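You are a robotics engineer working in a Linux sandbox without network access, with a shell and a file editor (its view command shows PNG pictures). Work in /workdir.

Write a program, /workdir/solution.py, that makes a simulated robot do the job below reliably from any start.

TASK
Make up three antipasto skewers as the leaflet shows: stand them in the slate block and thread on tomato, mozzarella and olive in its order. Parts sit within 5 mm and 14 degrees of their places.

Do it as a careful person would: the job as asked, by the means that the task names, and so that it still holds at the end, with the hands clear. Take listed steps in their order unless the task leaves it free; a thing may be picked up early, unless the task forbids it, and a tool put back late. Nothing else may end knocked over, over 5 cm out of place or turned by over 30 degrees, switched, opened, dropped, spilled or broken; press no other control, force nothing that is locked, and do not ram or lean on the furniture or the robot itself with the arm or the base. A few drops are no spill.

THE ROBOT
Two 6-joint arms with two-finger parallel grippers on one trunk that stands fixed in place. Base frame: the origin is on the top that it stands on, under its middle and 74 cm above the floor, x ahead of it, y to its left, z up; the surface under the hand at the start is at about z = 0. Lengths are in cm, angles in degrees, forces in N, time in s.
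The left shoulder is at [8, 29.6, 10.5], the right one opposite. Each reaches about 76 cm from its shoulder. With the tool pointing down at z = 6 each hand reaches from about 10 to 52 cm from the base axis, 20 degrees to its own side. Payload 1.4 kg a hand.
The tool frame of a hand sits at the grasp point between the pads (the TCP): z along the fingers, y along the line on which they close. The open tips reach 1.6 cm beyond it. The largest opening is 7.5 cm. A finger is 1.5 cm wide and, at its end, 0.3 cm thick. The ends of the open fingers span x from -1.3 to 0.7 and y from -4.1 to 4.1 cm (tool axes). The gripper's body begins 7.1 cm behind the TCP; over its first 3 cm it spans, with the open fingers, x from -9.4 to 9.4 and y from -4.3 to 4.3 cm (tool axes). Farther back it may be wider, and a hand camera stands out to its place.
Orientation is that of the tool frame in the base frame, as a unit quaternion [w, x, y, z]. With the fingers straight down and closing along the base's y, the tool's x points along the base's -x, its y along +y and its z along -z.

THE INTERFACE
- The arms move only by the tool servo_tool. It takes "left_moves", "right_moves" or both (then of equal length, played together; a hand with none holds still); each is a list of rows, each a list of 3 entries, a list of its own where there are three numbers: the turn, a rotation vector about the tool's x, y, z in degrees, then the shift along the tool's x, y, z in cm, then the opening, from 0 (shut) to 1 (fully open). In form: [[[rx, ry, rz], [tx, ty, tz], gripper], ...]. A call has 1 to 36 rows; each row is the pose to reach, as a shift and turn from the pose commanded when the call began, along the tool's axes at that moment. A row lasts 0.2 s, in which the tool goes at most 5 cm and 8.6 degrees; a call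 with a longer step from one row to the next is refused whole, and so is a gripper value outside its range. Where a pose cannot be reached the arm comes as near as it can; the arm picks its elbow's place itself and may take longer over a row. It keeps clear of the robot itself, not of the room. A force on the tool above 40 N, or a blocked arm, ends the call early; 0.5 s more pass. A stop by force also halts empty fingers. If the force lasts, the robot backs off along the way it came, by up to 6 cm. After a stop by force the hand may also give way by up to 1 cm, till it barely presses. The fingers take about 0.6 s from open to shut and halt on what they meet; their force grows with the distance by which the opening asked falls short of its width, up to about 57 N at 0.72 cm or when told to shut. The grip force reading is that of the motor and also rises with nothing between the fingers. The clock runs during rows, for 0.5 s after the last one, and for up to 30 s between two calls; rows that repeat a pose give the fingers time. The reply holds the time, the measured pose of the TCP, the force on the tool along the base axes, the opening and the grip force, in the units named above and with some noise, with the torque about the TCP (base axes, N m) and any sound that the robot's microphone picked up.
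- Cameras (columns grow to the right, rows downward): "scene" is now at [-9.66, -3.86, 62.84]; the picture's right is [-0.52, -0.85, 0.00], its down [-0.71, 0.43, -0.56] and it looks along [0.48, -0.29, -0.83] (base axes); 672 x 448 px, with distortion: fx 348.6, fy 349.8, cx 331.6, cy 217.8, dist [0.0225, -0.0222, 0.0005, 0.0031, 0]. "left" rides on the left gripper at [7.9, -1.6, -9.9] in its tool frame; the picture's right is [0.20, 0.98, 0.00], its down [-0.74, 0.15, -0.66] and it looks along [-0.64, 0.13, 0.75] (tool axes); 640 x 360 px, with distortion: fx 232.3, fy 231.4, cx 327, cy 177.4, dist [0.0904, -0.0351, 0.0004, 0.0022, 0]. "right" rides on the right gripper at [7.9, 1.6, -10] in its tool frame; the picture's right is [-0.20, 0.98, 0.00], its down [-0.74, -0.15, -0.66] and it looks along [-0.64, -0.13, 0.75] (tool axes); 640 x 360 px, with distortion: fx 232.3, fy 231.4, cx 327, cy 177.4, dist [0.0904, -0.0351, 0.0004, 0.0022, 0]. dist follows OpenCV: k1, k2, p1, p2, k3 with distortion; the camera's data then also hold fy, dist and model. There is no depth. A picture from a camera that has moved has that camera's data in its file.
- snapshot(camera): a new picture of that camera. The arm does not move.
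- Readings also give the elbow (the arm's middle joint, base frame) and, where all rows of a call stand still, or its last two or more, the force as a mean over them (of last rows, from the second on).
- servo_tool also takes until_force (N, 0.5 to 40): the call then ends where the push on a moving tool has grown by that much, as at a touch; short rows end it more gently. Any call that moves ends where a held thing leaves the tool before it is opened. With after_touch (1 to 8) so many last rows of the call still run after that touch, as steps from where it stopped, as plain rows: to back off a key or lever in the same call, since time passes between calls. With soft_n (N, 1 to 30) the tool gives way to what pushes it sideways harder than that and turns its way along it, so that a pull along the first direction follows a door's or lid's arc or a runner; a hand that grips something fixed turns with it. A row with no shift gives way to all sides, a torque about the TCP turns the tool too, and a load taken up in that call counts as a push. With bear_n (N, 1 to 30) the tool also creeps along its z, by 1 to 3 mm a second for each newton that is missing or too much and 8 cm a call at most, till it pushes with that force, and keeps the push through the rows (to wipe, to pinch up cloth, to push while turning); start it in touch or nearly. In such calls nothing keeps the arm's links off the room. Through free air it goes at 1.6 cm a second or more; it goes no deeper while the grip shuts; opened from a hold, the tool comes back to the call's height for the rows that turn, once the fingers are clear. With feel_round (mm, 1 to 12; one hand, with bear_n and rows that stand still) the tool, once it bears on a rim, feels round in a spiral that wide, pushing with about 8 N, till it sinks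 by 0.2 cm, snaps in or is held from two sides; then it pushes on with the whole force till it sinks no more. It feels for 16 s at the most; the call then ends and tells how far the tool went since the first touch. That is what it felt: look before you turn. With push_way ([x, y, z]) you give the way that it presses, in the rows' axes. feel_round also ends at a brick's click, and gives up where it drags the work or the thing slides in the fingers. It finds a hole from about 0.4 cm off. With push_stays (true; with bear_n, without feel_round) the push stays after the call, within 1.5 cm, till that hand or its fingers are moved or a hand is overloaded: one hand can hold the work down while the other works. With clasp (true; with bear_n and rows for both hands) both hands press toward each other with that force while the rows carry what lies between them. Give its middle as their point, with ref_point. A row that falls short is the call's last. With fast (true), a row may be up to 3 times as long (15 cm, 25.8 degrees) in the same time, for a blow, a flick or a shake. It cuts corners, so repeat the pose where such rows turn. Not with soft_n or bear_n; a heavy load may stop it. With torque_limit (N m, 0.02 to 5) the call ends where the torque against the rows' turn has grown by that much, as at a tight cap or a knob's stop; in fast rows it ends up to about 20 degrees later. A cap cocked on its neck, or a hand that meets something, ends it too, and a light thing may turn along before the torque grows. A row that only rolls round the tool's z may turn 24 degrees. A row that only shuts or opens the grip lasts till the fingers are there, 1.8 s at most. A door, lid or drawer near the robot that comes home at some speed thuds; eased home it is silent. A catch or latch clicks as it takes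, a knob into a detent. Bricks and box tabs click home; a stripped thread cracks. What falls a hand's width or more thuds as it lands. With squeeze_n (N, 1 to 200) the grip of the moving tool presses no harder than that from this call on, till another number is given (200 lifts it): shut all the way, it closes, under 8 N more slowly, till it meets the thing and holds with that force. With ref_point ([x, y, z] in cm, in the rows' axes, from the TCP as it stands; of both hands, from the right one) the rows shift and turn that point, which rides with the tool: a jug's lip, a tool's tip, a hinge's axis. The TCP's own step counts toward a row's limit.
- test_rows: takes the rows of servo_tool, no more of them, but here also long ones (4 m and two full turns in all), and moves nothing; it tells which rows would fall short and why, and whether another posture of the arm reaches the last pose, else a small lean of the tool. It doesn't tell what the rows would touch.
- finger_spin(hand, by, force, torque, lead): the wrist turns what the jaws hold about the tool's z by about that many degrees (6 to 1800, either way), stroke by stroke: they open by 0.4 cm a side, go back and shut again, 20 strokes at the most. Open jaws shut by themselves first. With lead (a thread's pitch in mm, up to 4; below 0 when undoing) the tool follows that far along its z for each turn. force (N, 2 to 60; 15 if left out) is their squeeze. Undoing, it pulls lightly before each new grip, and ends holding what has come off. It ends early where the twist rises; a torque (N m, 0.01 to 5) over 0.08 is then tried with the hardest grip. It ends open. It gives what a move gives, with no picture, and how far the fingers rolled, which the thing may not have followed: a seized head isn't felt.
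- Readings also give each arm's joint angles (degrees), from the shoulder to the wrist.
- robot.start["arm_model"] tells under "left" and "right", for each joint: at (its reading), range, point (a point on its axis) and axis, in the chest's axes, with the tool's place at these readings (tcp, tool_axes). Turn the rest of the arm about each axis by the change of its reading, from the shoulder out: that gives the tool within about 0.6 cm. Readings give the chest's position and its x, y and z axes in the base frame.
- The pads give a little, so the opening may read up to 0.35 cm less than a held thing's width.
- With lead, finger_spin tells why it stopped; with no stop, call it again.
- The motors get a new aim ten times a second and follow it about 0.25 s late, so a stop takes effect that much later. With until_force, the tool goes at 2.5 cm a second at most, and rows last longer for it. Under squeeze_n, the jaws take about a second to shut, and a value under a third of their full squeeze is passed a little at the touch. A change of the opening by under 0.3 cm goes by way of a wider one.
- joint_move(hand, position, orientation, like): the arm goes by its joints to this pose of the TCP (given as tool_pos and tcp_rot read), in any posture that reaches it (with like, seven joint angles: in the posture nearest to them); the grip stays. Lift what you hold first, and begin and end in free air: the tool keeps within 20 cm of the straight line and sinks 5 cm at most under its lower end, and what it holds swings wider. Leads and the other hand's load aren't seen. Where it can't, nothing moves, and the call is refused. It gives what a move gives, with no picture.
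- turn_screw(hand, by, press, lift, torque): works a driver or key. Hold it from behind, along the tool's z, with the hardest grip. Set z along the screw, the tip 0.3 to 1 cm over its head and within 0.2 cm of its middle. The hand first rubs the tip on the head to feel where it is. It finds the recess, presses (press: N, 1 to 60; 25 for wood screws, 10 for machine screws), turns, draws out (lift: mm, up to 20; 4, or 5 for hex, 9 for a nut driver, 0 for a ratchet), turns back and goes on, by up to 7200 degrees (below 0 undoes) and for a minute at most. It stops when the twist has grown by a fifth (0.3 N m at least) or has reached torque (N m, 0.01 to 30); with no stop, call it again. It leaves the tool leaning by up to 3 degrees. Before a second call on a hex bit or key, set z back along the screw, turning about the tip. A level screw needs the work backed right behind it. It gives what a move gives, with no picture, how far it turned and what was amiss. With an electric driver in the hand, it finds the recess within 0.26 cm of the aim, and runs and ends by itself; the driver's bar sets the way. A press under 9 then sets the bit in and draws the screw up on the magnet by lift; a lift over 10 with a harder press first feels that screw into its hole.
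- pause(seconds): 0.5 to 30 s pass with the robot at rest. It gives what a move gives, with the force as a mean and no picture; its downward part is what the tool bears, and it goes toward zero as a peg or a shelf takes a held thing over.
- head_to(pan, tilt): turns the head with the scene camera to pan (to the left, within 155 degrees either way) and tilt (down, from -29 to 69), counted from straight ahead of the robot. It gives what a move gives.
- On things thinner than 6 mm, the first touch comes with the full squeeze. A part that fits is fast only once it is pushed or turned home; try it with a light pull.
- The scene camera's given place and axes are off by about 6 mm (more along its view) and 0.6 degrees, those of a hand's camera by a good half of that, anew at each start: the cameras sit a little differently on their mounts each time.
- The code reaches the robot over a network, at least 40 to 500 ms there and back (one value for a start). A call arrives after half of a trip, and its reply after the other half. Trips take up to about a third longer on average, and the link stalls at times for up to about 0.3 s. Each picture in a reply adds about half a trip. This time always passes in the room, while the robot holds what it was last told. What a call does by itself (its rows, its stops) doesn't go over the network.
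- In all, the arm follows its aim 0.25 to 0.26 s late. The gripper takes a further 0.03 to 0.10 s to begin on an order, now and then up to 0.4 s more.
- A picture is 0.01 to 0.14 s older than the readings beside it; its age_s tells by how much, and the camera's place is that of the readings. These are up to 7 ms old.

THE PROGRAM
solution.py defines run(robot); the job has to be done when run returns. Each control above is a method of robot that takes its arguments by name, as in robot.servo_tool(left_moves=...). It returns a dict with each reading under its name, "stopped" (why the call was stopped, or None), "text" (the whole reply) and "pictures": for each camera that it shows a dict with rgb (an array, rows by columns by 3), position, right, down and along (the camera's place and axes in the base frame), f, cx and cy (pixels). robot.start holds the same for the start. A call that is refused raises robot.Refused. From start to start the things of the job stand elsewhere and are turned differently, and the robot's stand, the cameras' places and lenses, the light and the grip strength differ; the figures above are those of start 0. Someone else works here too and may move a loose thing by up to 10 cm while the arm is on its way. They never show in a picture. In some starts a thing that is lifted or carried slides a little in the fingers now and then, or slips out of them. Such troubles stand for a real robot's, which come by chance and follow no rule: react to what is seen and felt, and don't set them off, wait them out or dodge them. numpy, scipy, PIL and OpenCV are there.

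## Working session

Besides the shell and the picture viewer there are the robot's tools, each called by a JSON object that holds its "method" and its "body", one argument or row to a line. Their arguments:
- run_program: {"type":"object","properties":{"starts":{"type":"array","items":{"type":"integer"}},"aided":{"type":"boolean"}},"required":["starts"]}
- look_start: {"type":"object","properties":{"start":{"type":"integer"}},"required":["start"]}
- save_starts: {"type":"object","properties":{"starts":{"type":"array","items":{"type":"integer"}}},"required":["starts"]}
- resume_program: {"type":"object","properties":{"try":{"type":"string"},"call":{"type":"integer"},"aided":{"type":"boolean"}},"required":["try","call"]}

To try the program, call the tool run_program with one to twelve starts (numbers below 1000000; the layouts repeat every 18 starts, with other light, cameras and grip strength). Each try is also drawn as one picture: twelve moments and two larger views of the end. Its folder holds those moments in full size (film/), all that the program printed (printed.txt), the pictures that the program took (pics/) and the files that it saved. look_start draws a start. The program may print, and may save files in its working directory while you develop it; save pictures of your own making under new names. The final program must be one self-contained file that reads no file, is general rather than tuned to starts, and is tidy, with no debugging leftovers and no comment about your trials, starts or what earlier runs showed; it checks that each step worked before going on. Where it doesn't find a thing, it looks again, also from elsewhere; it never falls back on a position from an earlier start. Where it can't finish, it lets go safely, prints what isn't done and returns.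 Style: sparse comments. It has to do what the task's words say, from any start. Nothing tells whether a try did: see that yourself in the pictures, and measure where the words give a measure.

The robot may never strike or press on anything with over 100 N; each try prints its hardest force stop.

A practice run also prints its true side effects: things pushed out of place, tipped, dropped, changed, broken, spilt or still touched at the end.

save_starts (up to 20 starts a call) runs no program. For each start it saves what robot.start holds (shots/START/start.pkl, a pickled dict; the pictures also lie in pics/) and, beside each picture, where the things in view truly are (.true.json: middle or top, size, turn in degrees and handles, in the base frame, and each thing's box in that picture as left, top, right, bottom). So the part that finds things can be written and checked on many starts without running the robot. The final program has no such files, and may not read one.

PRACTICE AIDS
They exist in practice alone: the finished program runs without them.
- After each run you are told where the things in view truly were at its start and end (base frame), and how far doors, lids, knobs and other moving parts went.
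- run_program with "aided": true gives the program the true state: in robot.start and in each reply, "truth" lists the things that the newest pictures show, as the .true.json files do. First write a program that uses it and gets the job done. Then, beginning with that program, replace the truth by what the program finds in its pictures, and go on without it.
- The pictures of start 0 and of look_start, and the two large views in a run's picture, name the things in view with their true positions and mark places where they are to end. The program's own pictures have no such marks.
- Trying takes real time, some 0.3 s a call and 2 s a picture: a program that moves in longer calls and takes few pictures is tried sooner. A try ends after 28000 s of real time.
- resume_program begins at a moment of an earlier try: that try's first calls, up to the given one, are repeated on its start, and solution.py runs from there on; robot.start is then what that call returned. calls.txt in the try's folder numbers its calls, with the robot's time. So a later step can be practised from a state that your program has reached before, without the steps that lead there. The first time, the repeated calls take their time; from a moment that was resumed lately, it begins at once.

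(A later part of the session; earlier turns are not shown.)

```bash
cd /workdir && wc -l dev/*.py && cat dev/p1_math.py dev/p2_view.py
```

```text
    44 dev/base.py
     3 dev/build.py
    19 dev/cam.py
    23 dev/e1.py
    18 dev/e2.py
    28 dev/e3.py
    31 dev/e4.py
    29 dev/kin.py
    14 dev/mont.py
   124 dev/p1_math.py
   209 dev/p2_view.py
   205 dev/p3_find.py
   226 dev/p4_arm.py
   310 dev/p5_world.py
   100 dev/p6_eye.py
   635 dev/p7_job.py
    49 dev/x1.py
    65 dev/x2.py
    16 dev/x3.py
     7 dev/x4.py
    28 dev/x5.py
    12 dev/x6.py
    55 dev/xbase.py
  2250 total
"""Stands three skewers in the slate block and threads tomato, mozzarella and olive on them.

The head camera maps the table. The hand camera, located by the slate's outline, guides every
grasp and insertion, since the arm's own readings are some millimetres and degrees off.
Lengths are in cm, angles in degrees.
"""
import contextlib
import copy
import itertools

import cv2
import numpy as np
from scipy import ndimage
from scipy.optimize import least_squares
from scipy.spatial.transform import Rotation

UP = np.array([0.0, 0.0, 1.0])
DOWN = np.diag([-1.0, 1.0, -1.0])


def norm(v):
    return np.linalg.norm(v, axis=-1)


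def unit(v):
    v = np.asarray(v, float)
    return v / np.maximum(norm(v), 1e-9)[..., None]


def wrap(a, period=360.0):
    return (a + period / 2) % period - period / 2


def heading(v):
    return np.degrees(np.arctan2(v[..., 1], v[..., 0]))


def angle(a, b):
    return np.degrees(np.arccos(np.clip(np.sum(unit(a) * unit(b), -1), -1, 1)))


def about(axis, a):
    a = np.radians(np.asarray(a, float))
    M = np.zeros(a.shape + (3, 3))
    i, j = (axis + 1) % 3, (axis + 2) % 3
    M[..., axis, axis] = 1
    M[..., i, i] = M[..., j, j] = np.cos(a)
    M[..., j, i] = np.sin(a)
    M[..., i, j] = -np.sin(a)
    return M


def turn(v):
    return cv2.Rodrigues(np.radians(np.asarray(v, float)))[0]


def turn_of(R):
    return np.degrees(Rotation.from_matrix(R).as_rotvec())


def swing(a, b):
    """The shortest rotation that takes direction a to direction b."""
    return turn(unit(np.cross(a, b)) * angle(a, b))


def attitude(yaw, pitch):
    """Fingers down, leaning by pitch toward the heading yaw, away from the hand camera."""
    return about(2, yaw) @ about(1, -np.asarray(pitch, float)) @ DOWN


def across(axis):
    a = unit(np.cross(axis, UP if abs(axis[2]) < 0.9 else [1.0, 0.0, 0.0]))
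    return a, np.cross(axis, a)


def ring(centre, radius, n, axis=UP):
    """Points on a circle and their tangents."""
    a, b = across(axis)
    t = np.linspace(0, 2 * np.pi, n, endpoint=False)[:, None]
    return centre + radius * (np.cos(t) * a + np.sin(t) * b), np.cos(t) * b - np.sin(t) * a


def line(a, b, n):
    a, b = np.asarray(a, float), np.asarray(b, float)
    t = ((np.arange(n) + 0.5) / n)[:, None]
    return a + t * (b - a), np.tile(unit(b - a), (n, 1))


def grid(*values):
    return (g.ravel() for g in np.meshgrid(*values))


def joined(parts):
    return tuple(np.concatenate(p) for p in zip(*parts))


class Pose:
    def __init__(self, p, R):
        self.p, self.R = np.array(p, float), np.array(R, float)

    @staticmethod
    def flat(x, y, yaw):
        return Pose([x, y, 0.0], about(2, yaw))

    def __call__(self, points):
        return np.asarray(points, float) @ self.R.T + self.p

    def __matmul__(self, other):
        return Pose(self(other.p), self.R @ other.R)

    def local(self, points):
        return (np.asarray(points, float) - self.p) @ self.R

    def inv(self):
        return Pose(-self.p @ self.R, self.R.T)

    def shifted(self, by):
        return Pose(self.p + by, self.R)

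    def nudged(self, x):
        return Pose(self.p + x[:3], turn(x[3:6]) @ self.R)

    def plan(self):
        return np.array([self.p[0], self.p[1], heading(self.R[:, 0])])


# ---------------------------------------------------------------- pictures

class View:
    def __init__(self, pic):
        self.rgb = np.asarray(pic["rgb"], np.float32)
        self.smooth = cv2.GaussianBlur(400 * (self.rgb / 255) ** 2.2, (0, 0), 0.7)
        self.size = np.array(self.rgb.shape[1::-1])
        self.f = np.array([pic["f"], pic.get("fy", pic["f"])])
        self.centre = np.array([pic["cx"], pic["cy"]])
        self.dist = np.array(pic.get("dist", np.zeros(5)), float)
        u, _, vt = np.linalg.svd(np.array([pic["right"], pic["down"], pic["along"]], float).T)
        self.pose = Pose(pic["position"], u @ vt)
        self.hidden = np.zeros(self.rgb.shape[:2], np.uint8)
        self.colour, self.sides, self.weight = np.zeros(3), None, 0.5
        self.classify()

    def classify(self):
        """Sorts pixels by colour, with greys as the white balance and the table as the exposure."""
        log = np.log(cv2.GaussianBlur(self.rgb, (0, 0), 0.8) + 8)
        rg, gb, light = log[..., 0] - log[..., 1], log[..., 1] - log[..., 2], log.max(2)
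        grey = (np.abs(rg - 0.03) < 0.15) & (np.abs(gb - 0.01) < 0.13) & (light > 4.0)
        if grey.sum() > 500:
            rg, gb = rg - np.median(rg[grey]), gb - np.median(gb[grey])
        table = (rg > 0.25) & (rg < 0.75) & (gb < 0.16)
        light = light - np.median(light[table] if table.sum() > 500 else light)
        plain = (rg < 0.17) & (gb < 0.22)
        self.is_ = {
            "tomato": (rg > 0.72) & (rg + 0.5 * light + 0.5 * gb > 0.95),
            "olive": (rg < 0.06) & (gb > 0.42),
            "mozzarella": plain & (light > -0.1),
            "skewer": (rg > 0.05) & (rg < 0.65) & (gb > 0.2),
            "white": plain & (gb < 0.15) & (light > 0.1),
            "slate": plain & (light < 0.1),
            "wood": (rg > 0.08) & (rg < 0.45) & (gb > 0.2) & (light > 0.1),
            "table": (rg > 0.2) & (rg < 0.8) & (gb < 0.2),
        }
        self.may_be = {"tomato": rg > 0.68, "olive": (rg < 0.12) & (gb > 0.25), "skewer": self.is_["skewer"],
                       "mozzarella": (rg < 0.25) & (gb < 0.3) & (light > -0.5)}

    def at(self, pose):
        view = copy.copy(self)
        view.pose = pose
        return view

    def unmasked(self):
        view = copy.copy(self)
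        view.hidden = np.zeros_like(self.hidden)
        return view

    def seeking(self, kind, uv):
        """A copy that favours the rim of a thing of this kind, seen at these pixels, over its shading."""
        view = copy.copy(self)
        view.sides = self.may_be[kind].astype(np.float32), self.is_[kind].astype(np.float32)
        if kind != "skewer":
            view.colour = unit(np.median(unit(self.sample(uv)), 0))
        return view

    def without(self, rods=(), hulls=()):
        """A copy in which these rods (end, end, radius) and convex bodies count as hidden."""
        view = copy.copy(self)
        view.hidden = self.hidden.copy()
        for a, b, r in rods:
            ends = np.array([a, b])
            if np.all(self.pose.local(ends)[:, 2] > r + 0.5) and angle(ends - self.pose.p, self.pose.R[:, 2]).min() < 70:
                view.hide(np.concatenate([ring(c, r, 10, unit(c - self.pose.p))[0] for c in ends]), 1)
        for points in hulls:
            view.hide(points, 3)
        return view

    def share(self, uv, *colours):
        """How many of these pixels, as far as they are shown, have one of the colours."""
        uv = uv[self.shows(uv, 0)].round().astype(int)
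        return np.any([self.is_[c][uv[:, 1], uv[:, 0]] for c in colours], 0).sum() / max(len(uv), 1)

    def project(self, points):
        q = self.pose.local(points)
        z = np.maximum(q[..., 2], 0.05)
        x, y = q[..., 0] / z, q[..., 1] / z
        r2 = np.minimum(x * x + y * y, 2.6)
        k1, k2, p1, p2, k3 = self.dist
        g = 1 + r2 * (k1 + r2 * (k2 + r2 * k3))
        xc, yc = np.clip(x, -2, 2), np.clip(y, -2, 2)
        u = x * g + 2 * p1 * xc * yc + p2 * (r2 + 2 * xc * xc)
        v = y * g + p1 * (r2 + 2 * yc * yc) + 2 * p2 * xc * yc
        return np.stack([u, v], -1) * self.f + self.centre

    def ray(self, uv):
        uv = np.asarray(uv, float)
        n = cv2.undistortPoints(((uv - self.centre) / self.f).reshape(-1, 1, 2), np.eye(3), self.dist)
        d = np.c_[n.reshape(-1, 2), np.ones(len(n))] @ self.pose.R.T
        return unit(d).reshape(uv.shape[:-1] + (3,))

    def on_level(self, uv, z):
        d = self.ray(uv)
        return self.pose.p + d * (z - self.pose.p[2]) / np.minimum(d[..., 2:], -1e-3)

    def sample(self, uv, image=None):
        image = self.smooth if image is None else image
        uv = np.asarray(uv, np.float32)
        flat = np.clip(uv.reshape(-1, 2), -9, 2000)
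        pad = np.zeros((-len(flat) % 512, 2), np.float32)
        grid = np.concatenate([flat, pad]).reshape(-1, 512, 2)
        out = cv2.remap(image, grid, None, cv2.INTER_LINEAR, borderMode=cv2.BORDER_REPLICATE)
        return out.reshape((-1,) + image.shape[2:])[:len(flat)].reshape(uv.shape[:-1] + image.shape[2:])

    def shows(self, uv, border=3):
        inside = np.all((uv > border) & (uv < self.size - 1 - border), -1)
        return inside & (self.sample(uv, self.hidden) == 0)

    def hide(self, points, grow=0):
        points = np.asarray(points, float)
        points = points[self.pose.local(points)[:, 2] > 0.5]
        if len(points) < 2:
            return
        hull = cv2.convexHull(np.clip(self.project(points), -3000, 3000).round().astype(np.int32))
        cv2.fillConvexPoly(self.hidden, hull, 255)
        if grow:
            cv2.polylines(self.hidden, [hull], True, 255, 2 * grow + 1)

    def outline(self, points, tangents):
        uv = self.project(points)
        t = unit(self.project(points + 0.01 * tangents) - uv)
        return uv, np.stack([t[:, 1], -t[:, 0]], -1)


def find_edges(view, uv, normal, reach):
    """Offset along each normal to the colour edge next to it, and that edge's strength."""
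    t = np.arange(-reach - 1.0, reach + 5.01, 0.5)
    n = 4 * reach + 1
    along = normal[:, ::-1] * [1, -1]
    spots = uv[:, None] + t[:, None] * normal[:, None]
    profile = sum(view.sample(spots + s * along[:, None]) for s in (-0.8, 0, 0.8)) / 3
    food = view.colour.any()
    if food:
        profile = 400 * (profile / 400) ** 0.8
    change = profile[:, 2:] - profile[:, :-2]
    # Before a background of another hue, a change of brightness alone may be only shading.
    other_hue = np.clip(norm(np.cross(unit(profile[:, n + 2:n + 4].mean(1)), view.colour)) / 0.15 - 0.8, 0, 1)
    change -= 0.6 * (other_hue[:, None] * (change @ view.colour))[..., None] * view.colour
    slope = norm(change) / (profile[:, 1:-1].mean((1, 2))[:, None] + 8) * (1.25 if food else 1)
    peaks = slope[:, 1:-1] * ((slope[:, 1:-1] >= slope[:, :-2]) & (slope[:, 1:-1] >= slope[:, 2:]))
    if food:
        peaks = np.maximum(peaks - 0.8 * ndimage.grey_opening(slope, (1, 13))[:, 1:-1], 0)
    t, spots, strength = t[2:n + 2], spots[:, 2:n + 2], peaks[:, :n]
    if view.sides:
        depths = ((1.5, 1), (2.5, 1), (4, 0.8), (6, 0.6))[:4 if food else 2]
        inner = np.max([w * view.sample(spots - s * normal[:, None], view.sides[0]) for s, w in depths], 0)
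        outer = view.sample(spots + 2.5 * normal[:, None], view.sides[1])
        strength = strength * (0.15 + 0.85 * inner) * (1 - 0.9 * outer)
    score = strength * np.exp(-0.5 * (t / reach) ** 2)
    if food:
        score /= np.hypot(1, np.max([peaks[:, j:j + n] for j in range(2, 9)], 0) / 0.15)
    k, rows = score.argmax(1), np.arange(len(uv))
    a, b, c = (slope[rows, k + j] for j in range(3))
    return t[k] + 0.25 * np.clip((a - c) / np.minimum(a - 2 * b + c, -1e-9), -1, 1), strength[rows, k]


class Fit:
    """Moves the parameters x till outline(x), pixels and normals, lies on edges in the view.

    The prior has the given mean and spread, a covariance or a list of deviations."""

    def __init__(self, view, outline, mean, spread, reaches=(6, 4, 3, 2, 2), start=None):
        mean, spread = np.array(mean, float), np.array(spread, float)
        self.cov = spread if spread.ndim == 2 else np.diag(spread ** 2)
        prior = np.linalg.inv(self.cov)
        self.x = x = np.array(mean if start is None else start, float)
        self.seen = self.count = self.share = self.merit = self.surprise = 0
        for reach in reaches:
            uv, normal = outline(x)
            seen = view.shows(uv)
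            if seen.sum() < 6:
                return
            J = np.stack([np.sum((outline(x + 1e-3 * e)[0] - uv) * normal, 1) / 1e-3
                          for e in np.eye(len(x))], 1)[seen]
            offset, strength = find_edges(view, uv[seen], normal[seen], reach)
            trust = np.clip(strength / 0.04 - 0.6, 0, 1)
            step = np.zeros(len(x))
            for scale in np.geomspace(reach, max(reach / 5, 0.5), 5):
                w = trust / (1 + ((offset - J @ step) / scale) ** 2) ** 2 / 0.4 ** 2
                H = J.T @ (w[:, None] * J) + prior
                step = np.linalg.solve(H, J.T @ (w * offset) + prior @ (mean - x))
            x += step
        self.seen, self.count = int(seen.sum()), int(np.sum((np.abs(offset - J @ step) < 0.9) & (trust > 0.3)))
        self.share = self.count / self.seen
        self.merit = self.count * self.share
        self.cov = np.linalg.inv(H)
        self.surprise = float(np.sqrt((x - mean) @ prior @ (x - mean)))


def block_edges(size, eye, step=0.5):
    """Visible edges of a box that stands on the origin, seen from eye."""
    half = np.array(size[:2]) / 2
    corners = half * np.array([[1, 1], [-1, 1], [-1, -1], [1, -1]])
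    parts = []
    for a, b in zip(corners, np.roll(corners, -1, 0)):
        n = round(norm(b - a) / step)
        facing = np.dot(eye[:2] - a, unit(a + b)) / max(eye[2], 1.0)
        if not 0 < facing < 0.15:
            parts.append(line([*a, size[2]], [*b, size[2]], n))
        if facing > 0.15:
            parts.append(line([*a, 0], [*b, 0], n // 2))
    return joined(parts)


def box_corners(lo, hi):
    return np.array(list(itertools.product(*zip(lo, hi))), float)
```

```bash
cd /workdir && cat dev/p3_find.py dev/p4_arm.py
```

```text
# ---------------------------------------------------------------- the things and how to find them

SLATE, HOLDER, BOARD = (23.0, 8.0, 2.7), (16.0, 5.0, 2.2), (18.0, 18.0, 1.2)
BLOCKS = {"slate": SLATE, "holder": HOLDER, "board": BOARD}
COLOURS = {"slate": "slate", "holder": "white", "board": "wood"}
SLATE_HOLES, HOLDER_HOLES, HOLE_RADIUS = (-7.5, 0.0, 7.5), (-5.5, 0.0, 5.5), 0.745
SLATE_FLOOR, HOLDER_FLOOR = 1.0, 0.6
HANDLE_RADIUS, FOOT_RADIUS, HANDLE_LENGTH, SKEWER_LENGTH = 0.7, 0.62, 3.5, 13.4
LEAFLET_FACE = np.array([[-21, -9.65, 0], [21, -9.65, 0], [21, 5.4, 26.4], [-21, 5.4, 26.4]])
LEAFLET_FOOT = np.array([[-21, -9.65, 0], [21, -9.65, 0], [21, 9.65, 0], [-21, 9.65, 0]])

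# Spheroids with cut ends: radius, half axis along the bore, half height.
SHAPES = {"tomato": (1.55, 1.46, 1.3), "mozzarella": (1.51, 1.48, 1.26), "olive": (1.15, 1.61, 1.35)}

# The leaflet's steps 3 to 5: what goes on each skewer along the slate, lowest layer first.
LAYERS = (("tomato", "olive", "tomato"),
          ("mozzarella", "mozzarella", "mozzarella"),
          ("olive", "tomato", "olive"))

CELL = 0.5
GRID = np.stack(np.meshgrid(np.arange(-35, 100, CELL), np.arange(-90, 90, CELL), indexing="ij"), -1)


def colour_map(views, colour, level):
    """Seen from above: 1 where the views show a block of this colour and height, -1 where not, else 0."""
    top, foot = (np.dstack([GRID, np.full(GRID.shape[:2], z)]) for z in (level, 0.3))
    total, count = np.zeros((2,) + GRID.shape[:2], np.float32)
    for view in views:
        uv = view.project(top)
        seen = view.shows(uv)
        bare = view.sample(view.project(foot), (view.is_["table"] & ~view.is_[colour]).astype(np.float32))
        total += seen * (2 * view.sample(uv, view.is_[colour].astype(np.float32)) * (1 - bare) - 1)
        count += seen
    return total / np.maximum(count, 1)


def find_block(views, size, colour, allowed=None, rim=2.0):
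    """The plan (x, y, yaw) of the best rectangle of this colour, and its score, 1 at the most."""
    chart = colour_map(views, colour, size[2])
    if allowed is not None:
        chart[~allowed] = np.minimum(chart[~allowed], 0)
    n = int((np.hypot(*size[:2]) / 2 + rim) / CELL) + 1
    cells = np.stack(np.meshgrid(*[np.arange(-n, n + 1) * CELL] * 2, indexing="ij"), -1)
    best = None, -1.0
    for yaw in np.arange(0, 90 if size[0] == size[1] else 180, 4.0):
        out = (np.abs(cells @ about(2, yaw)[:2, :2]) - np.array(size[:2]) / 2).max(-1)
        inner, outer = out < 0, (out >= 0) & (out < rim)
        kernel = (inner / inner.sum() - outer / outer.sum()).astype(np.float32) / 2
        score = cv2.filter2D(chart, -1, kernel, borderType=cv2.BORDER_CONSTANT)
        k = np.unravel_index(score.argmax(), score.shape)
        if score[k] > best[1]:
            best = np.r_[GRID[k], yaw], float(score[k])
    return best


def edges_of(name, plan, view):
    """The edges of a block or the leaflet that the view may show, in the thing's own frame."""
    if name == "leaflet":
        return joined([line(a, b, 30) for a, b in zip(LEAFLET_FACE, np.roll(LEAFLET_FACE, -1, 0))])
    parts = [block_edges(BLOCKS[name], Pose.flat(*plan).local(view.pose.p))]
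    if name == "slate":
        parts += [ring(np.array([x, 0, SLATE[2]]), HOLE_RADIUS, 16) for x in SLATE_HOLES]
    return joined(parts)


def refine_plan(view, name, plan, spread):
    """The best fit of a thing's edges from starts round a plan."""
    points, tangents = edges_of(name, plan, view)

    def outline(x):
        pose = Pose.flat(*x)
        return view.outline(pose(points), tangents @ pose.R.T)

    fits = []
    for start in Pose.flat(*plan)(1.3 * np.array([[0, 0, 0], [1, 0, 0], [-1, 0, 0], [0, 1, 0], [0, -1, 0]])):
        fits.append(Fit(view, outline, plan, [spread] * 3, (9, 6, 4, 3, 2, 2), np.r_[start[:2], plan[2]]))
        if fits[-1].share > 0.93 or fits[-1].seen < 20:
            break
    return max(fits, key=lambda f: f.merit - f.surprise ** 2)


def printed(view):
    """1 where the view shows white paper with print on it, else -1."""
    white = view.is_["white"].astype(np.uint8)
    grey = view.rgb.min(2)
    paper = cv2.morphologyEx(grey, cv2.MORPH_CLOSE, np.ones((13, 13)))
    sheet = cv2.morphologyEx(white, cv2.MORPH_CLOSE, np.ones((13, 13))) > 0
    ink = cv2.GaussianBlur(((grey < 0.7 * paper) & sheet).astype(np.float32), (0, 0), 7)
    return cv2.GaussianBlur(2 * sheet * np.clip(ink / 0.04, 0.2, 1).astype(np.float32) - 1, (0, 0), 2)


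def leaflet_score(views, images, plans):
    u, v = (g.reshape(-1, 1) for g in np.meshgrid(np.linspace(0.03, 0.97, 11), np.linspace(0.05, 0.95, 7)))
    t = np.linspace(0, 1, 9)[:, None]
    a, b, c, d = LEAFLET_FACE
    face = a + u * (b - a) + v * (d - a)
    down, side = unit(a - d) * 2, np.array([2, 0, 0])
    rim = np.concatenate([a + t * (b - a) + down, a + t * (b - a) + 2 * down, d + t * (c - d) - down,
                          (a + t * (d - a) - side)[3:], (b + t * (c - b) + side)[3:]])
    weights = np.r_[np.full(len(face), 0.6 / len(face)), np.full(len(rim), -0.4 / len(rim))]
    points = np.einsum("nij,mj->nmi", about(2, plans[:, 2]), np.r_[face, rim])
    points[..., :2] += plans[:, None, :2]
    total, count = np.zeros((2,) + points.shape[:2])
    for view, image in zip(views, images):
        uv = view.project(points)
        seen = view.shows(uv)
        total += seen * view.sample(uv, image)
        count += seen
    return (total / np.maximum(count, 1)) @ weights


def find_leaflet(views):
    """The plan of the leaflet's stand, its face toward the camera, and a score."""
    images = [printed(view) for view in views]
    plans = np.array(list(itertools.product(np.arange(-20, 95, 5.0), np.arange(-80, 81, 5.0),
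                                            np.arange(-180, 180, 12.0))))
    plans = plans[np.abs(wrap(heading(plans[:, :2] - views[0].pose.p[:2]) - 90 - plans[:, 2])) < 62]
    plans = plans[np.argsort(-leaflet_score(views, images, plans))[:8]]
    steps = np.array(list(itertools.product((-1, 0, 1), repeat=3))) * [1, 1, 2.5]
    for size in (3, 2, 2, 1, 1, 1, 0.5, 0.5):
        tries = plans[:, None] + size * steps
        score = leaflet_score(views, images, tries.reshape(-1, 3)).reshape(len(plans), -1)
        plans = tries[np.arange(len(plans)), score.argmax(1)]
    return plans[score.max(1).argmax()], float(score.max())


def food_edges(kind, centre, axis, eye, n=36):
    """Points and tangents of a piece's silhouette."""
    a, c, h = SHAPES[kind]
    sight = unit(centre - eye)
    side = ring(np.zeros(3), 1.0, n, sight)[0]
    lean = np.full((n, 1), a / norm(centre - eye))
    for _ in range(2):
        normal = side * np.sqrt(1 - lean ** 2) - sight * lean
        up = normal @ axis
        flat = normal - up[:, None] * axis
        z = np.clip(c * c * up / np.hypot(a * norm(flat), c * up), -h, h)
        rim = (a * np.sqrt(1 - (z / c) ** 2))[:, None] * unit(flat) + z[:, None] * axis
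        lean = np.sum(rim * normal, 1)[:, None] / norm(centre - eye)
    return centre + rim, unit(np.cross(normal, centre + rim - eye))


def handle_edges(foot, axis, eye, sunk=0.0):
    """Points and tangents of a handle's silhouette, but for the part sunk in a hole."""
    side = unit(np.cross(axis, foot - eye))
    front = np.cross(side, axis) * np.sign(np.dot(np.cross(side, axis), eye - foot))
    top = foot + HANDLE_LENGTH * axis
    parts = [line(foot + (sunk + 0.15) * axis + out, top + out, 12) for out in np.outer([-1, 1], HANDLE_RADIUS * side)]
    t = np.radians(np.linspace(-65, 65, 9))[:, None]
    for centre, out, r in [(top, -front, HANDLE_RADIUS)] + [(foot, front, FOOT_RADIUS)] * int(sunk == 0):
        parts.append((centre + r * (np.cos(t) * out + np.sin(t) * side), np.cos(t) * side - np.sin(t) * out))
    return joined(parts)


def half_height(kind, axis):
    """How far a piece with its bore along this axis reaches below its centre."""
    a, c, h = SHAPES[kind]
    up = np.abs(axis[..., 2])
    flat = np.sqrt(np.maximum(1 - up ** 2, 0))
    z = np.minimum(c * c * up / np.hypot(a * flat, c * up), h)
    return a * np.sqrt(1 - (z / c) ** 2) * flat + z * up


def find_bore(view, piece):
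    """The direction in which a piece's bore shows as a dark pit, and that pit's contrast."""
    rim = cv2.convexHull(piece.pixels(view, 1.0).round().astype(np.int32))
    body = cv2.fillConvexPoly(np.zeros_like(view.hidden), rim, 1) * (view.hidden == 0)
    light = view.smooth.max(2) - (piece.kind != "mozzarella") * view.smooth.min(2)
    light = np.log(np.minimum(light, np.percentile(view.sample(piece.pixels(view, 0.5), light), 80)) + 4) * body
    size = 2 * int(0.6 * view.f[0] / max(view.pose.local(piece.point)[2], 8)) + 1
    pits = cv2.morphologyEx(light, cv2.MORPH_BLACKHAT, cv2.getStructuringElement(cv2.MORPH_ELLIPSE, (size, size))) * body
    best = unit(view.pose.p - piece.point)
    t = np.linspace(0, 2 * np.pi, 8, endpoint=False)[:, None, None]
    for span, n in ((3.0, 61), (0.08, 9)):
        a, b = across(best)
        x, y = (g.reshape(-1, 1) for g in np.meshgrid(*[np.linspace(-span, span, n)] * 2))
        axes = unit(best + x * a + y * b)[np.hypot(x, y)[:, 0] <= span]
        u = unit(np.cross(axes, a))
        circle = np.cos(t) * u + np.sin(t) * np.cross(axes, u)
        middle = piece.point + (SHAPES[piece.kind][2] - 0.08) * axes
        dark = sum(view.sample(view.project(middle + r * circle), pits).mean(0) for r in (0.1, 0.25)) / 2
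        dark *= axes[:, 2] > -0.25
        best = axes[dark.argmax()]
    return best, float(dark.max())


def food_blobs(view, kind, reach):
    """Pixels at the middle of blobs with this food's colour and about its size on the table."""
    mask = view.is_[kind] & (view.hidden == 0)
    holes, n = ndimage.label(~mask)
    mask |= (np.bincount(holes.ravel()) < 350)[holes]
    depth = cv2.distanceTransform(mask.astype(np.uint8), cv2.DIST_L2, 5)
    depth = cv2.GaussianBlur(depth, (0, 0), 1.0)
    rows, cols = np.nonzero((depth > 1.3) & (depth == cv2.dilate(depth, np.ones((7, 7)))))
    found = []
    for row, col in sorted(zip(rows, cols), key=lambda k: -depth[k]):
        uv = np.array([col, row], float)
        point = view.pose.local(view.on_level(uv, 1.5))
        radius = view.f[0] * SHAPES[kind][0] / max(point[2], 1)
        fresh = all(norm(uv - other) > 1.3 * radius for other in found)
        if fresh and 0.5 * radius < depth[row, col] + 0.8 < 1.5 * radius and norm(point) < reach:
            found.append(uv)
    return found


# ---------------------------------------------------------------- the arms

UPPER_ARM, FOREARM, WRIST, ELBOW_KINK = 26.4, 25.22, 7.4, 13.76
TCP_OFFSET = np.array([4.4, 0.0, 16.64])
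# Finger sections in the tool frame: z, x of the back edge, x of the front edge, thickness.
FINGER = ((1.6, -0.7, 0.7, 0.3), (0.9, -1.3, 0.7, 0.4), (0.0, -2.0, 0.7, 0.55), (-1.1, -2.8, 0.8, 0.8),
          (-2.5, -3.9, 0.8, 1.3), (-4.0, -5.3, 0.9, 1.9), (-5.3, -7.0, 0.9, 2.3), (-6.3, -9.4, 1.0, 2.4))
FULL_OPENING = 7.5
# Joint friction is repeatable if each joint always arrives from the same side, over this much.
RUN_UP = np.array([1.1, 1.7, 1.7, -1.7, -1.8, 1.7])
# What is calibrated: joint offsets, sag, the camera's shift and turn on its mount, backlash, a shift of the whole.
CAL_SPREAD = np.array([0.6, 0.7, 0.8, 2.5, 2.5, 4] + [0.5] * 3 + [0.25] * 3 + [0.35] * 3 + [0.12] * 6 + [0.3] * 3)


def forward(q, base):
    """TCP position, tool rotation and the points shoulder, elbow, wrist and hand pivot."""
    q = np.asarray(q, float)
    Z = about(2, q[..., 0])
    shoulder = base + 2 * Z[..., 0]
    elbow = shoulder + UPPER_ARM * (Z @ about(1, q[..., 1]))[..., 2]
    wrist = elbow + FOREARM * (Z @ about(1, q[..., 1] + q[..., 2] - ELBOW_KINK))[..., 2]
    A = Z @ about(1, q[..., 1:4].sum(-1) - 180)
    pivot = wrist - WRIST * A[..., 2]
    R = A @ about(0, q[..., 4]) @ DOWN @ about(2, q[..., 5])
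    return pivot + R @ TCP_OFFSET, R, (shoulder, elbow, wrist, pivot)


def inverse(p, R, base):
    """Joint angles for a tool pose; out of reach, the elbow comes out straight."""
    pivot = p - R @ TCP_OFFSET - base
    q1 = heading(pivot)
    L = np.swapaxes(about(2, q1), -1, -2) @ R
    lean = np.arctan2(L[..., 0, 2], -L[..., 2, 2])
    q5 = np.degrees(np.arcsin(np.clip(L[..., 1, 2], -1, 1)))
    r = norm(pivot[..., :2]) - 2 - WRIST * np.sin(lean)
    h = pivot[..., 2] + WRIST * np.cos(lean)
    bend = np.arccos(np.clip((r * r + h * h - UPPER_ARM ** 2 - FOREARM ** 2) / (2 * UPPER_ARM * FOREARM), -1, 1))
    q2 = np.degrees(np.arctan2(r, h) - np.arctan2(FOREARM * np.sin(bend), UPPER_ARM + FOREARM * np.cos(bend)))
    q3 = np.degrees(bend) + ELBOW_KINK
    M = np.swapaxes(about(1, -np.degrees(lean)) @ about(0, q5) @ DOWN, -1, -2) @ L
    return np.stack([q1, q2, q3, 180 - np.degrees(lean) - q2 - q3, q5, heading(M[..., 0])], -1)


def joint_error(q, cal):
    """True joint angles less the read ones: offsets, backlash, and sag under gravity."""
    error = np.broadcast_to(cal[:6] + cal[15:21], np.shape(q)).copy()
    hand = np.sin(np.radians(q[..., 1:4].sum(-1)))
    error[..., 1] += cal[6] * (np.sin(np.radians(q[..., 1])) + 0.5 * hand)
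    error[..., 2] += cal[7] * hand
    error[..., 3] += cal[8] * hand
    return error


class Arm:
    def __init__(self, robot, side):
        self.robot, self.side = robot, side
        start = robot.start
        model = start["arm_model"][side]
        self.base = np.round(start["chest position"], 1) + [*model["point"][0][:2], model["point"][1][2]]
        low, high = model["range"][0]
        first = sorted(np.array([low, high]) * model["axis"][0][2])
        self.low = np.array([first[0] + 5, -80, 21, -82, -80, -113])
        self.high = np.array([first[1] - 5, 110, 168, 85, 80, 113])
        self.read(start)
        self.aim = Pose(*forward(self.q, self.base)[:2])
        self.opening = self.width
        self.mount = self.aim.inv() @ View(start["pictures"][side]).pose
        self.cal = np.zeros(len(CAL_SPREAD))
        self.lag = 0.2 * RUN_UP
        self.load = np.zeros((0, 4))
        self.synced = True

    def read(self, reply):
        w, x, y, z = reply[self.side + "_tcp_rot"]
        R = Rotation.from_quat([x, y, z, w]).as_matrix()
        self.q = inverse(np.array(reply[self.side + "_tool_pos"], float), R, self.base)
        self.width = reply[self.side + "_gripper_width"]
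        self.force = np.array(reply[self.side + "_wrist_force"], float)

    def tool(self, q=None, cal=None):
        q, cal = self.q if q is None else q, self.cal if cal is None else cal
        return Pose(*forward(q + joint_error(q, cal), self.base + cal[21:])[:2])

    def eye(self, cal=None):
        return self.mount.nudged((self.cal if cal is None else cal)[9:15])

    def solve(self, p, R):
        true = inverse(np.asarray(p, float), R, self.base + self.cal[21:])
        return true - joint_error(true - self.cal[:6], self.cal)

    def reach(self, p, R):
        """Like solve, but the tool leans outward as far as the wrist or the reach makes it."""
        for _ in range(40):
            q = self.solve(p, R)
            if q[3] < self.high[3] + 1.5 and q[2] > self.low[2] - 3:
                break
            R = turn(about(2, q[0]) @ [0, -1.5, 0]) @ R
        return np.clip(q, self.low - 3, self.high + 1.5)

    def allows(self, q, slack=0):
        return np.all((q >= self.low - slack) & (q <= self.high + slack), -1)

    def hand_balls(self, width, laden):
        """Rows of x, y, z, radius and the room wanted around each ball, in the tool frame."""
        balls = []
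        for z, back, front, thick in FINGER:
            r = thick / 2
            for x in np.linspace(back + r, front - r, 2 + int((front - back) / 2.2)):
                z_in = min(z, 1.6 - r) if z > -6 else z - 0.9
                balls += [(x, s * (width / 2 + r), z_in, r, 0.3 + 0.12 * (1.6 - z)) for s in (-1, 1)]
        balls += [(x, y, -7.9, 1.2, 1.0) for x in np.linspace(-8.2, -0.2, 5) for y in (-3.1, -1, 1, 3.1)]
        balls += [(-4.4, 0, z, 3.3, 1.5) for z in (-11, -14)]
        lens = self.mount.p - 0.8 * self.mount.R[:, 2]
        balls += [(*lens, 1.8, 1.2)] + [(x, lens[1] * x / 8, -11.6, 0.8, 1.2) for x in (0, 2, 4, 6)]
        return np.array(balls + [(*b, 0.8) for b in self.load if laden])

    def body(self, q, width, laden=True):
        """Balls that cover the arm at the joint angles q: centres, radii, wanted room; the last
        nine are the arm's links."""
        tool = self.tool(np.atleast_2d(q))
        p, R, (shoulder, elbow, wrist, pivot) = tool.p, tool.R, forward(inverse(tool.p, tool.R, self.base), self.base)[2]
        hand = self.hand_balls(width, laden)
        links = [pivot, wrist] + [wrist + t * (elbow - wrist) + UP for t in (0.25, 0.5, 0.75)]
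        links += [elbow + t * (shoulder - elbow) for t in (0, 0.25, 0.5, 0.75)]
        centres = np.concatenate([np.einsum("nij,mj->nmi", R, hand[:, :3]) + p[:, None], np.stack(links, 1)], 1)
        return (centres, np.r_[hand[:, 3], 5, 4.5, 4.5, 4.5, 5, 6, 5, 4.2, 4.2],
                np.r_[hand[:, 4], [2.0] * 9], (shoulder, elbow))

    def rods(self):
        centres, radii, _, _ = self.body(self.q, self.width)
        foot = self.base * [1, 1, 0]
        return [(c, c, r + 0.6) for c, r in zip(centres[0], radii)] + [(foot + 2 * UP, self.base + 2 * UP, 5.0)]

    def plate(self):
        return box_corners([-4.5, -11, 0], [4.5, 11, 0]) + self.base * [1, 1, 0]

    def hide_hand(self, view, tool):
        for s in (-1, 1):
            for sections in (FINGER[:4], FINGER[3:7]):
                view.hide(tool([[x, s * (self.width / 2 + t), z] for z, back, front, thick in sections
                                for x in (back, front + 0.1) for t in (-0.02, thick)]), 3)
            view.hide(tool(box_corners([-8, s * self.width / 2, -7], [1, s * (self.width / 2 + 2.4), -5.2])), 6)
        view.hide(tool(box_corners([-9, -5, -9], [1.2, 5, -6.3])), 5)

    def rows(self, path, opening):
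        p, R, _ = forward(np.array(path), self.base)
        grip = float(np.clip(opening / FULL_OPENING, 0, 1))
        return [[turn_of(self.aim.R.T @ r).tolist(), self.aim.local(x).tolist(), grip] for x, r in zip(p, R)]

    def commanded(self):
        return inverse(self.aim.p, self.aim.R, self.base)

    def play(self, path, opening=None, **options):
        """Runs one row for each set of joint angles; gives the reason if it was stopped."""
        self.opening = self.opening if opening is None else opening
        for k in range(0, len(path), 22):
            part = path[k:k + 22]
            reply = self.robot.servo_tool(**{self.side + "_moves": self.rows(part, self.opening)}, **options)
            self.read(reply)
            self.aim = Pose(*forward(part[-1], self.base)[:2])
            off = Pose(*forward(self.q, self.base)[:2])
            astray = "out of reach" in reply["text"] or norm(off.p - self.aim.p) > 3.5
            note("   CALL off", off.p - self.aim.p, self.q - part[-1], self.q, [l for l in reply["text"].split("\n") if "of reach" in l]) if norm(off.p - self.aim.p) > 2.2 or astray else None
            if reply["stopped"] or astray:
                self.aim, self.synced = off, False
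                return reply["stopped"] or "it fell short"
        return None

    def steps(self, points, pace=4.0, start=None):
        """The joint path through these points, cut into rows of at most pace cm."""
        path = [self.commanded() if start is None else start]
        for q in points:
            fine = np.linspace(path[-1], q, 9)
            p, R, _ = forward(fine, self.base)
            spin = np.degrees(Rotation.from_matrix(np.swapaxes(R[:-1], 1, 2) @ R[1:]).magnitude())
            n = int(np.ceil(8 * max(norm(np.diff(p, axis=0)).max() / pace, spin.max() / 7.5, 1e-3)))
            path += list(np.linspace(path[-1], q, n + 1)[1:])
        return path[1:]

    def glide(self, points, pace=4.0, **options):
        return self.play(self.steps(points, pace), **options)

    def straight(self, by, pace=1.5, **options):
        tool, n = self.tool(self.commanded()), int(np.ceil(norm(by) / pace))
        points = [self.reach(tool.p + t * by, tool.R) for t in np.linspace(0, 1, n + 1)[1:]]
        return self.glide(points, pace + 0.2, **options)

    def grip(self, opening, **options):
        return self.play([self.commanded()] * 2, opening, **options)

    def sync(self):
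        """Makes the robot's commanded pose known again after a stop, by a tiny absolute move."""
        if not self.synced:
            x, y, z, w = Rotation.from_matrix(self.aim.R).as_quat()
            try:
                self.read(self.robot.joint_move(hand=self.side, position=self.aim.p.tolist(),
                                                orientation=[w, x, y, z]))
                self.synced = True
            except self.robot.Refused:
                pass

    def settle(self, pose, point=np.zeros(3), within=0.06, tries=4):
        """Brings the tool to a pose exactly, judged by a point that rides with it."""
        self.sync()
        goal = self.solve(pose.p, pose.R)
        for _ in range(tries):
            q = goal + self.lag
            first = self.steps([q - RUN_UP], 2.5)
            stopped = self.play(first + [q - t * RUN_UP for t in (1, 0.75, 0.5, 0.25, 0)])
            if stopped:
                return stopped
            self.lag = np.clip(self.lag + 0.7 * (goal - self.q), -1.5, 1.5)
            miss = self.tool()(point) - pose(point)
            if norm(miss[:2]) < within and abs(miss[2]) < 0.2:
                break
        return None

    def look(self):
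        view = View(self.robot.snapshot(camera=self.side)["pictures"][self.side])
        read = view.pose @ self.mount.inv()
        self.q = inverse(read.p, read.R, self.base)
        view.pose = self.tool() @ self.eye()
        self.hide_hand(view, self.tool())
        return view
```

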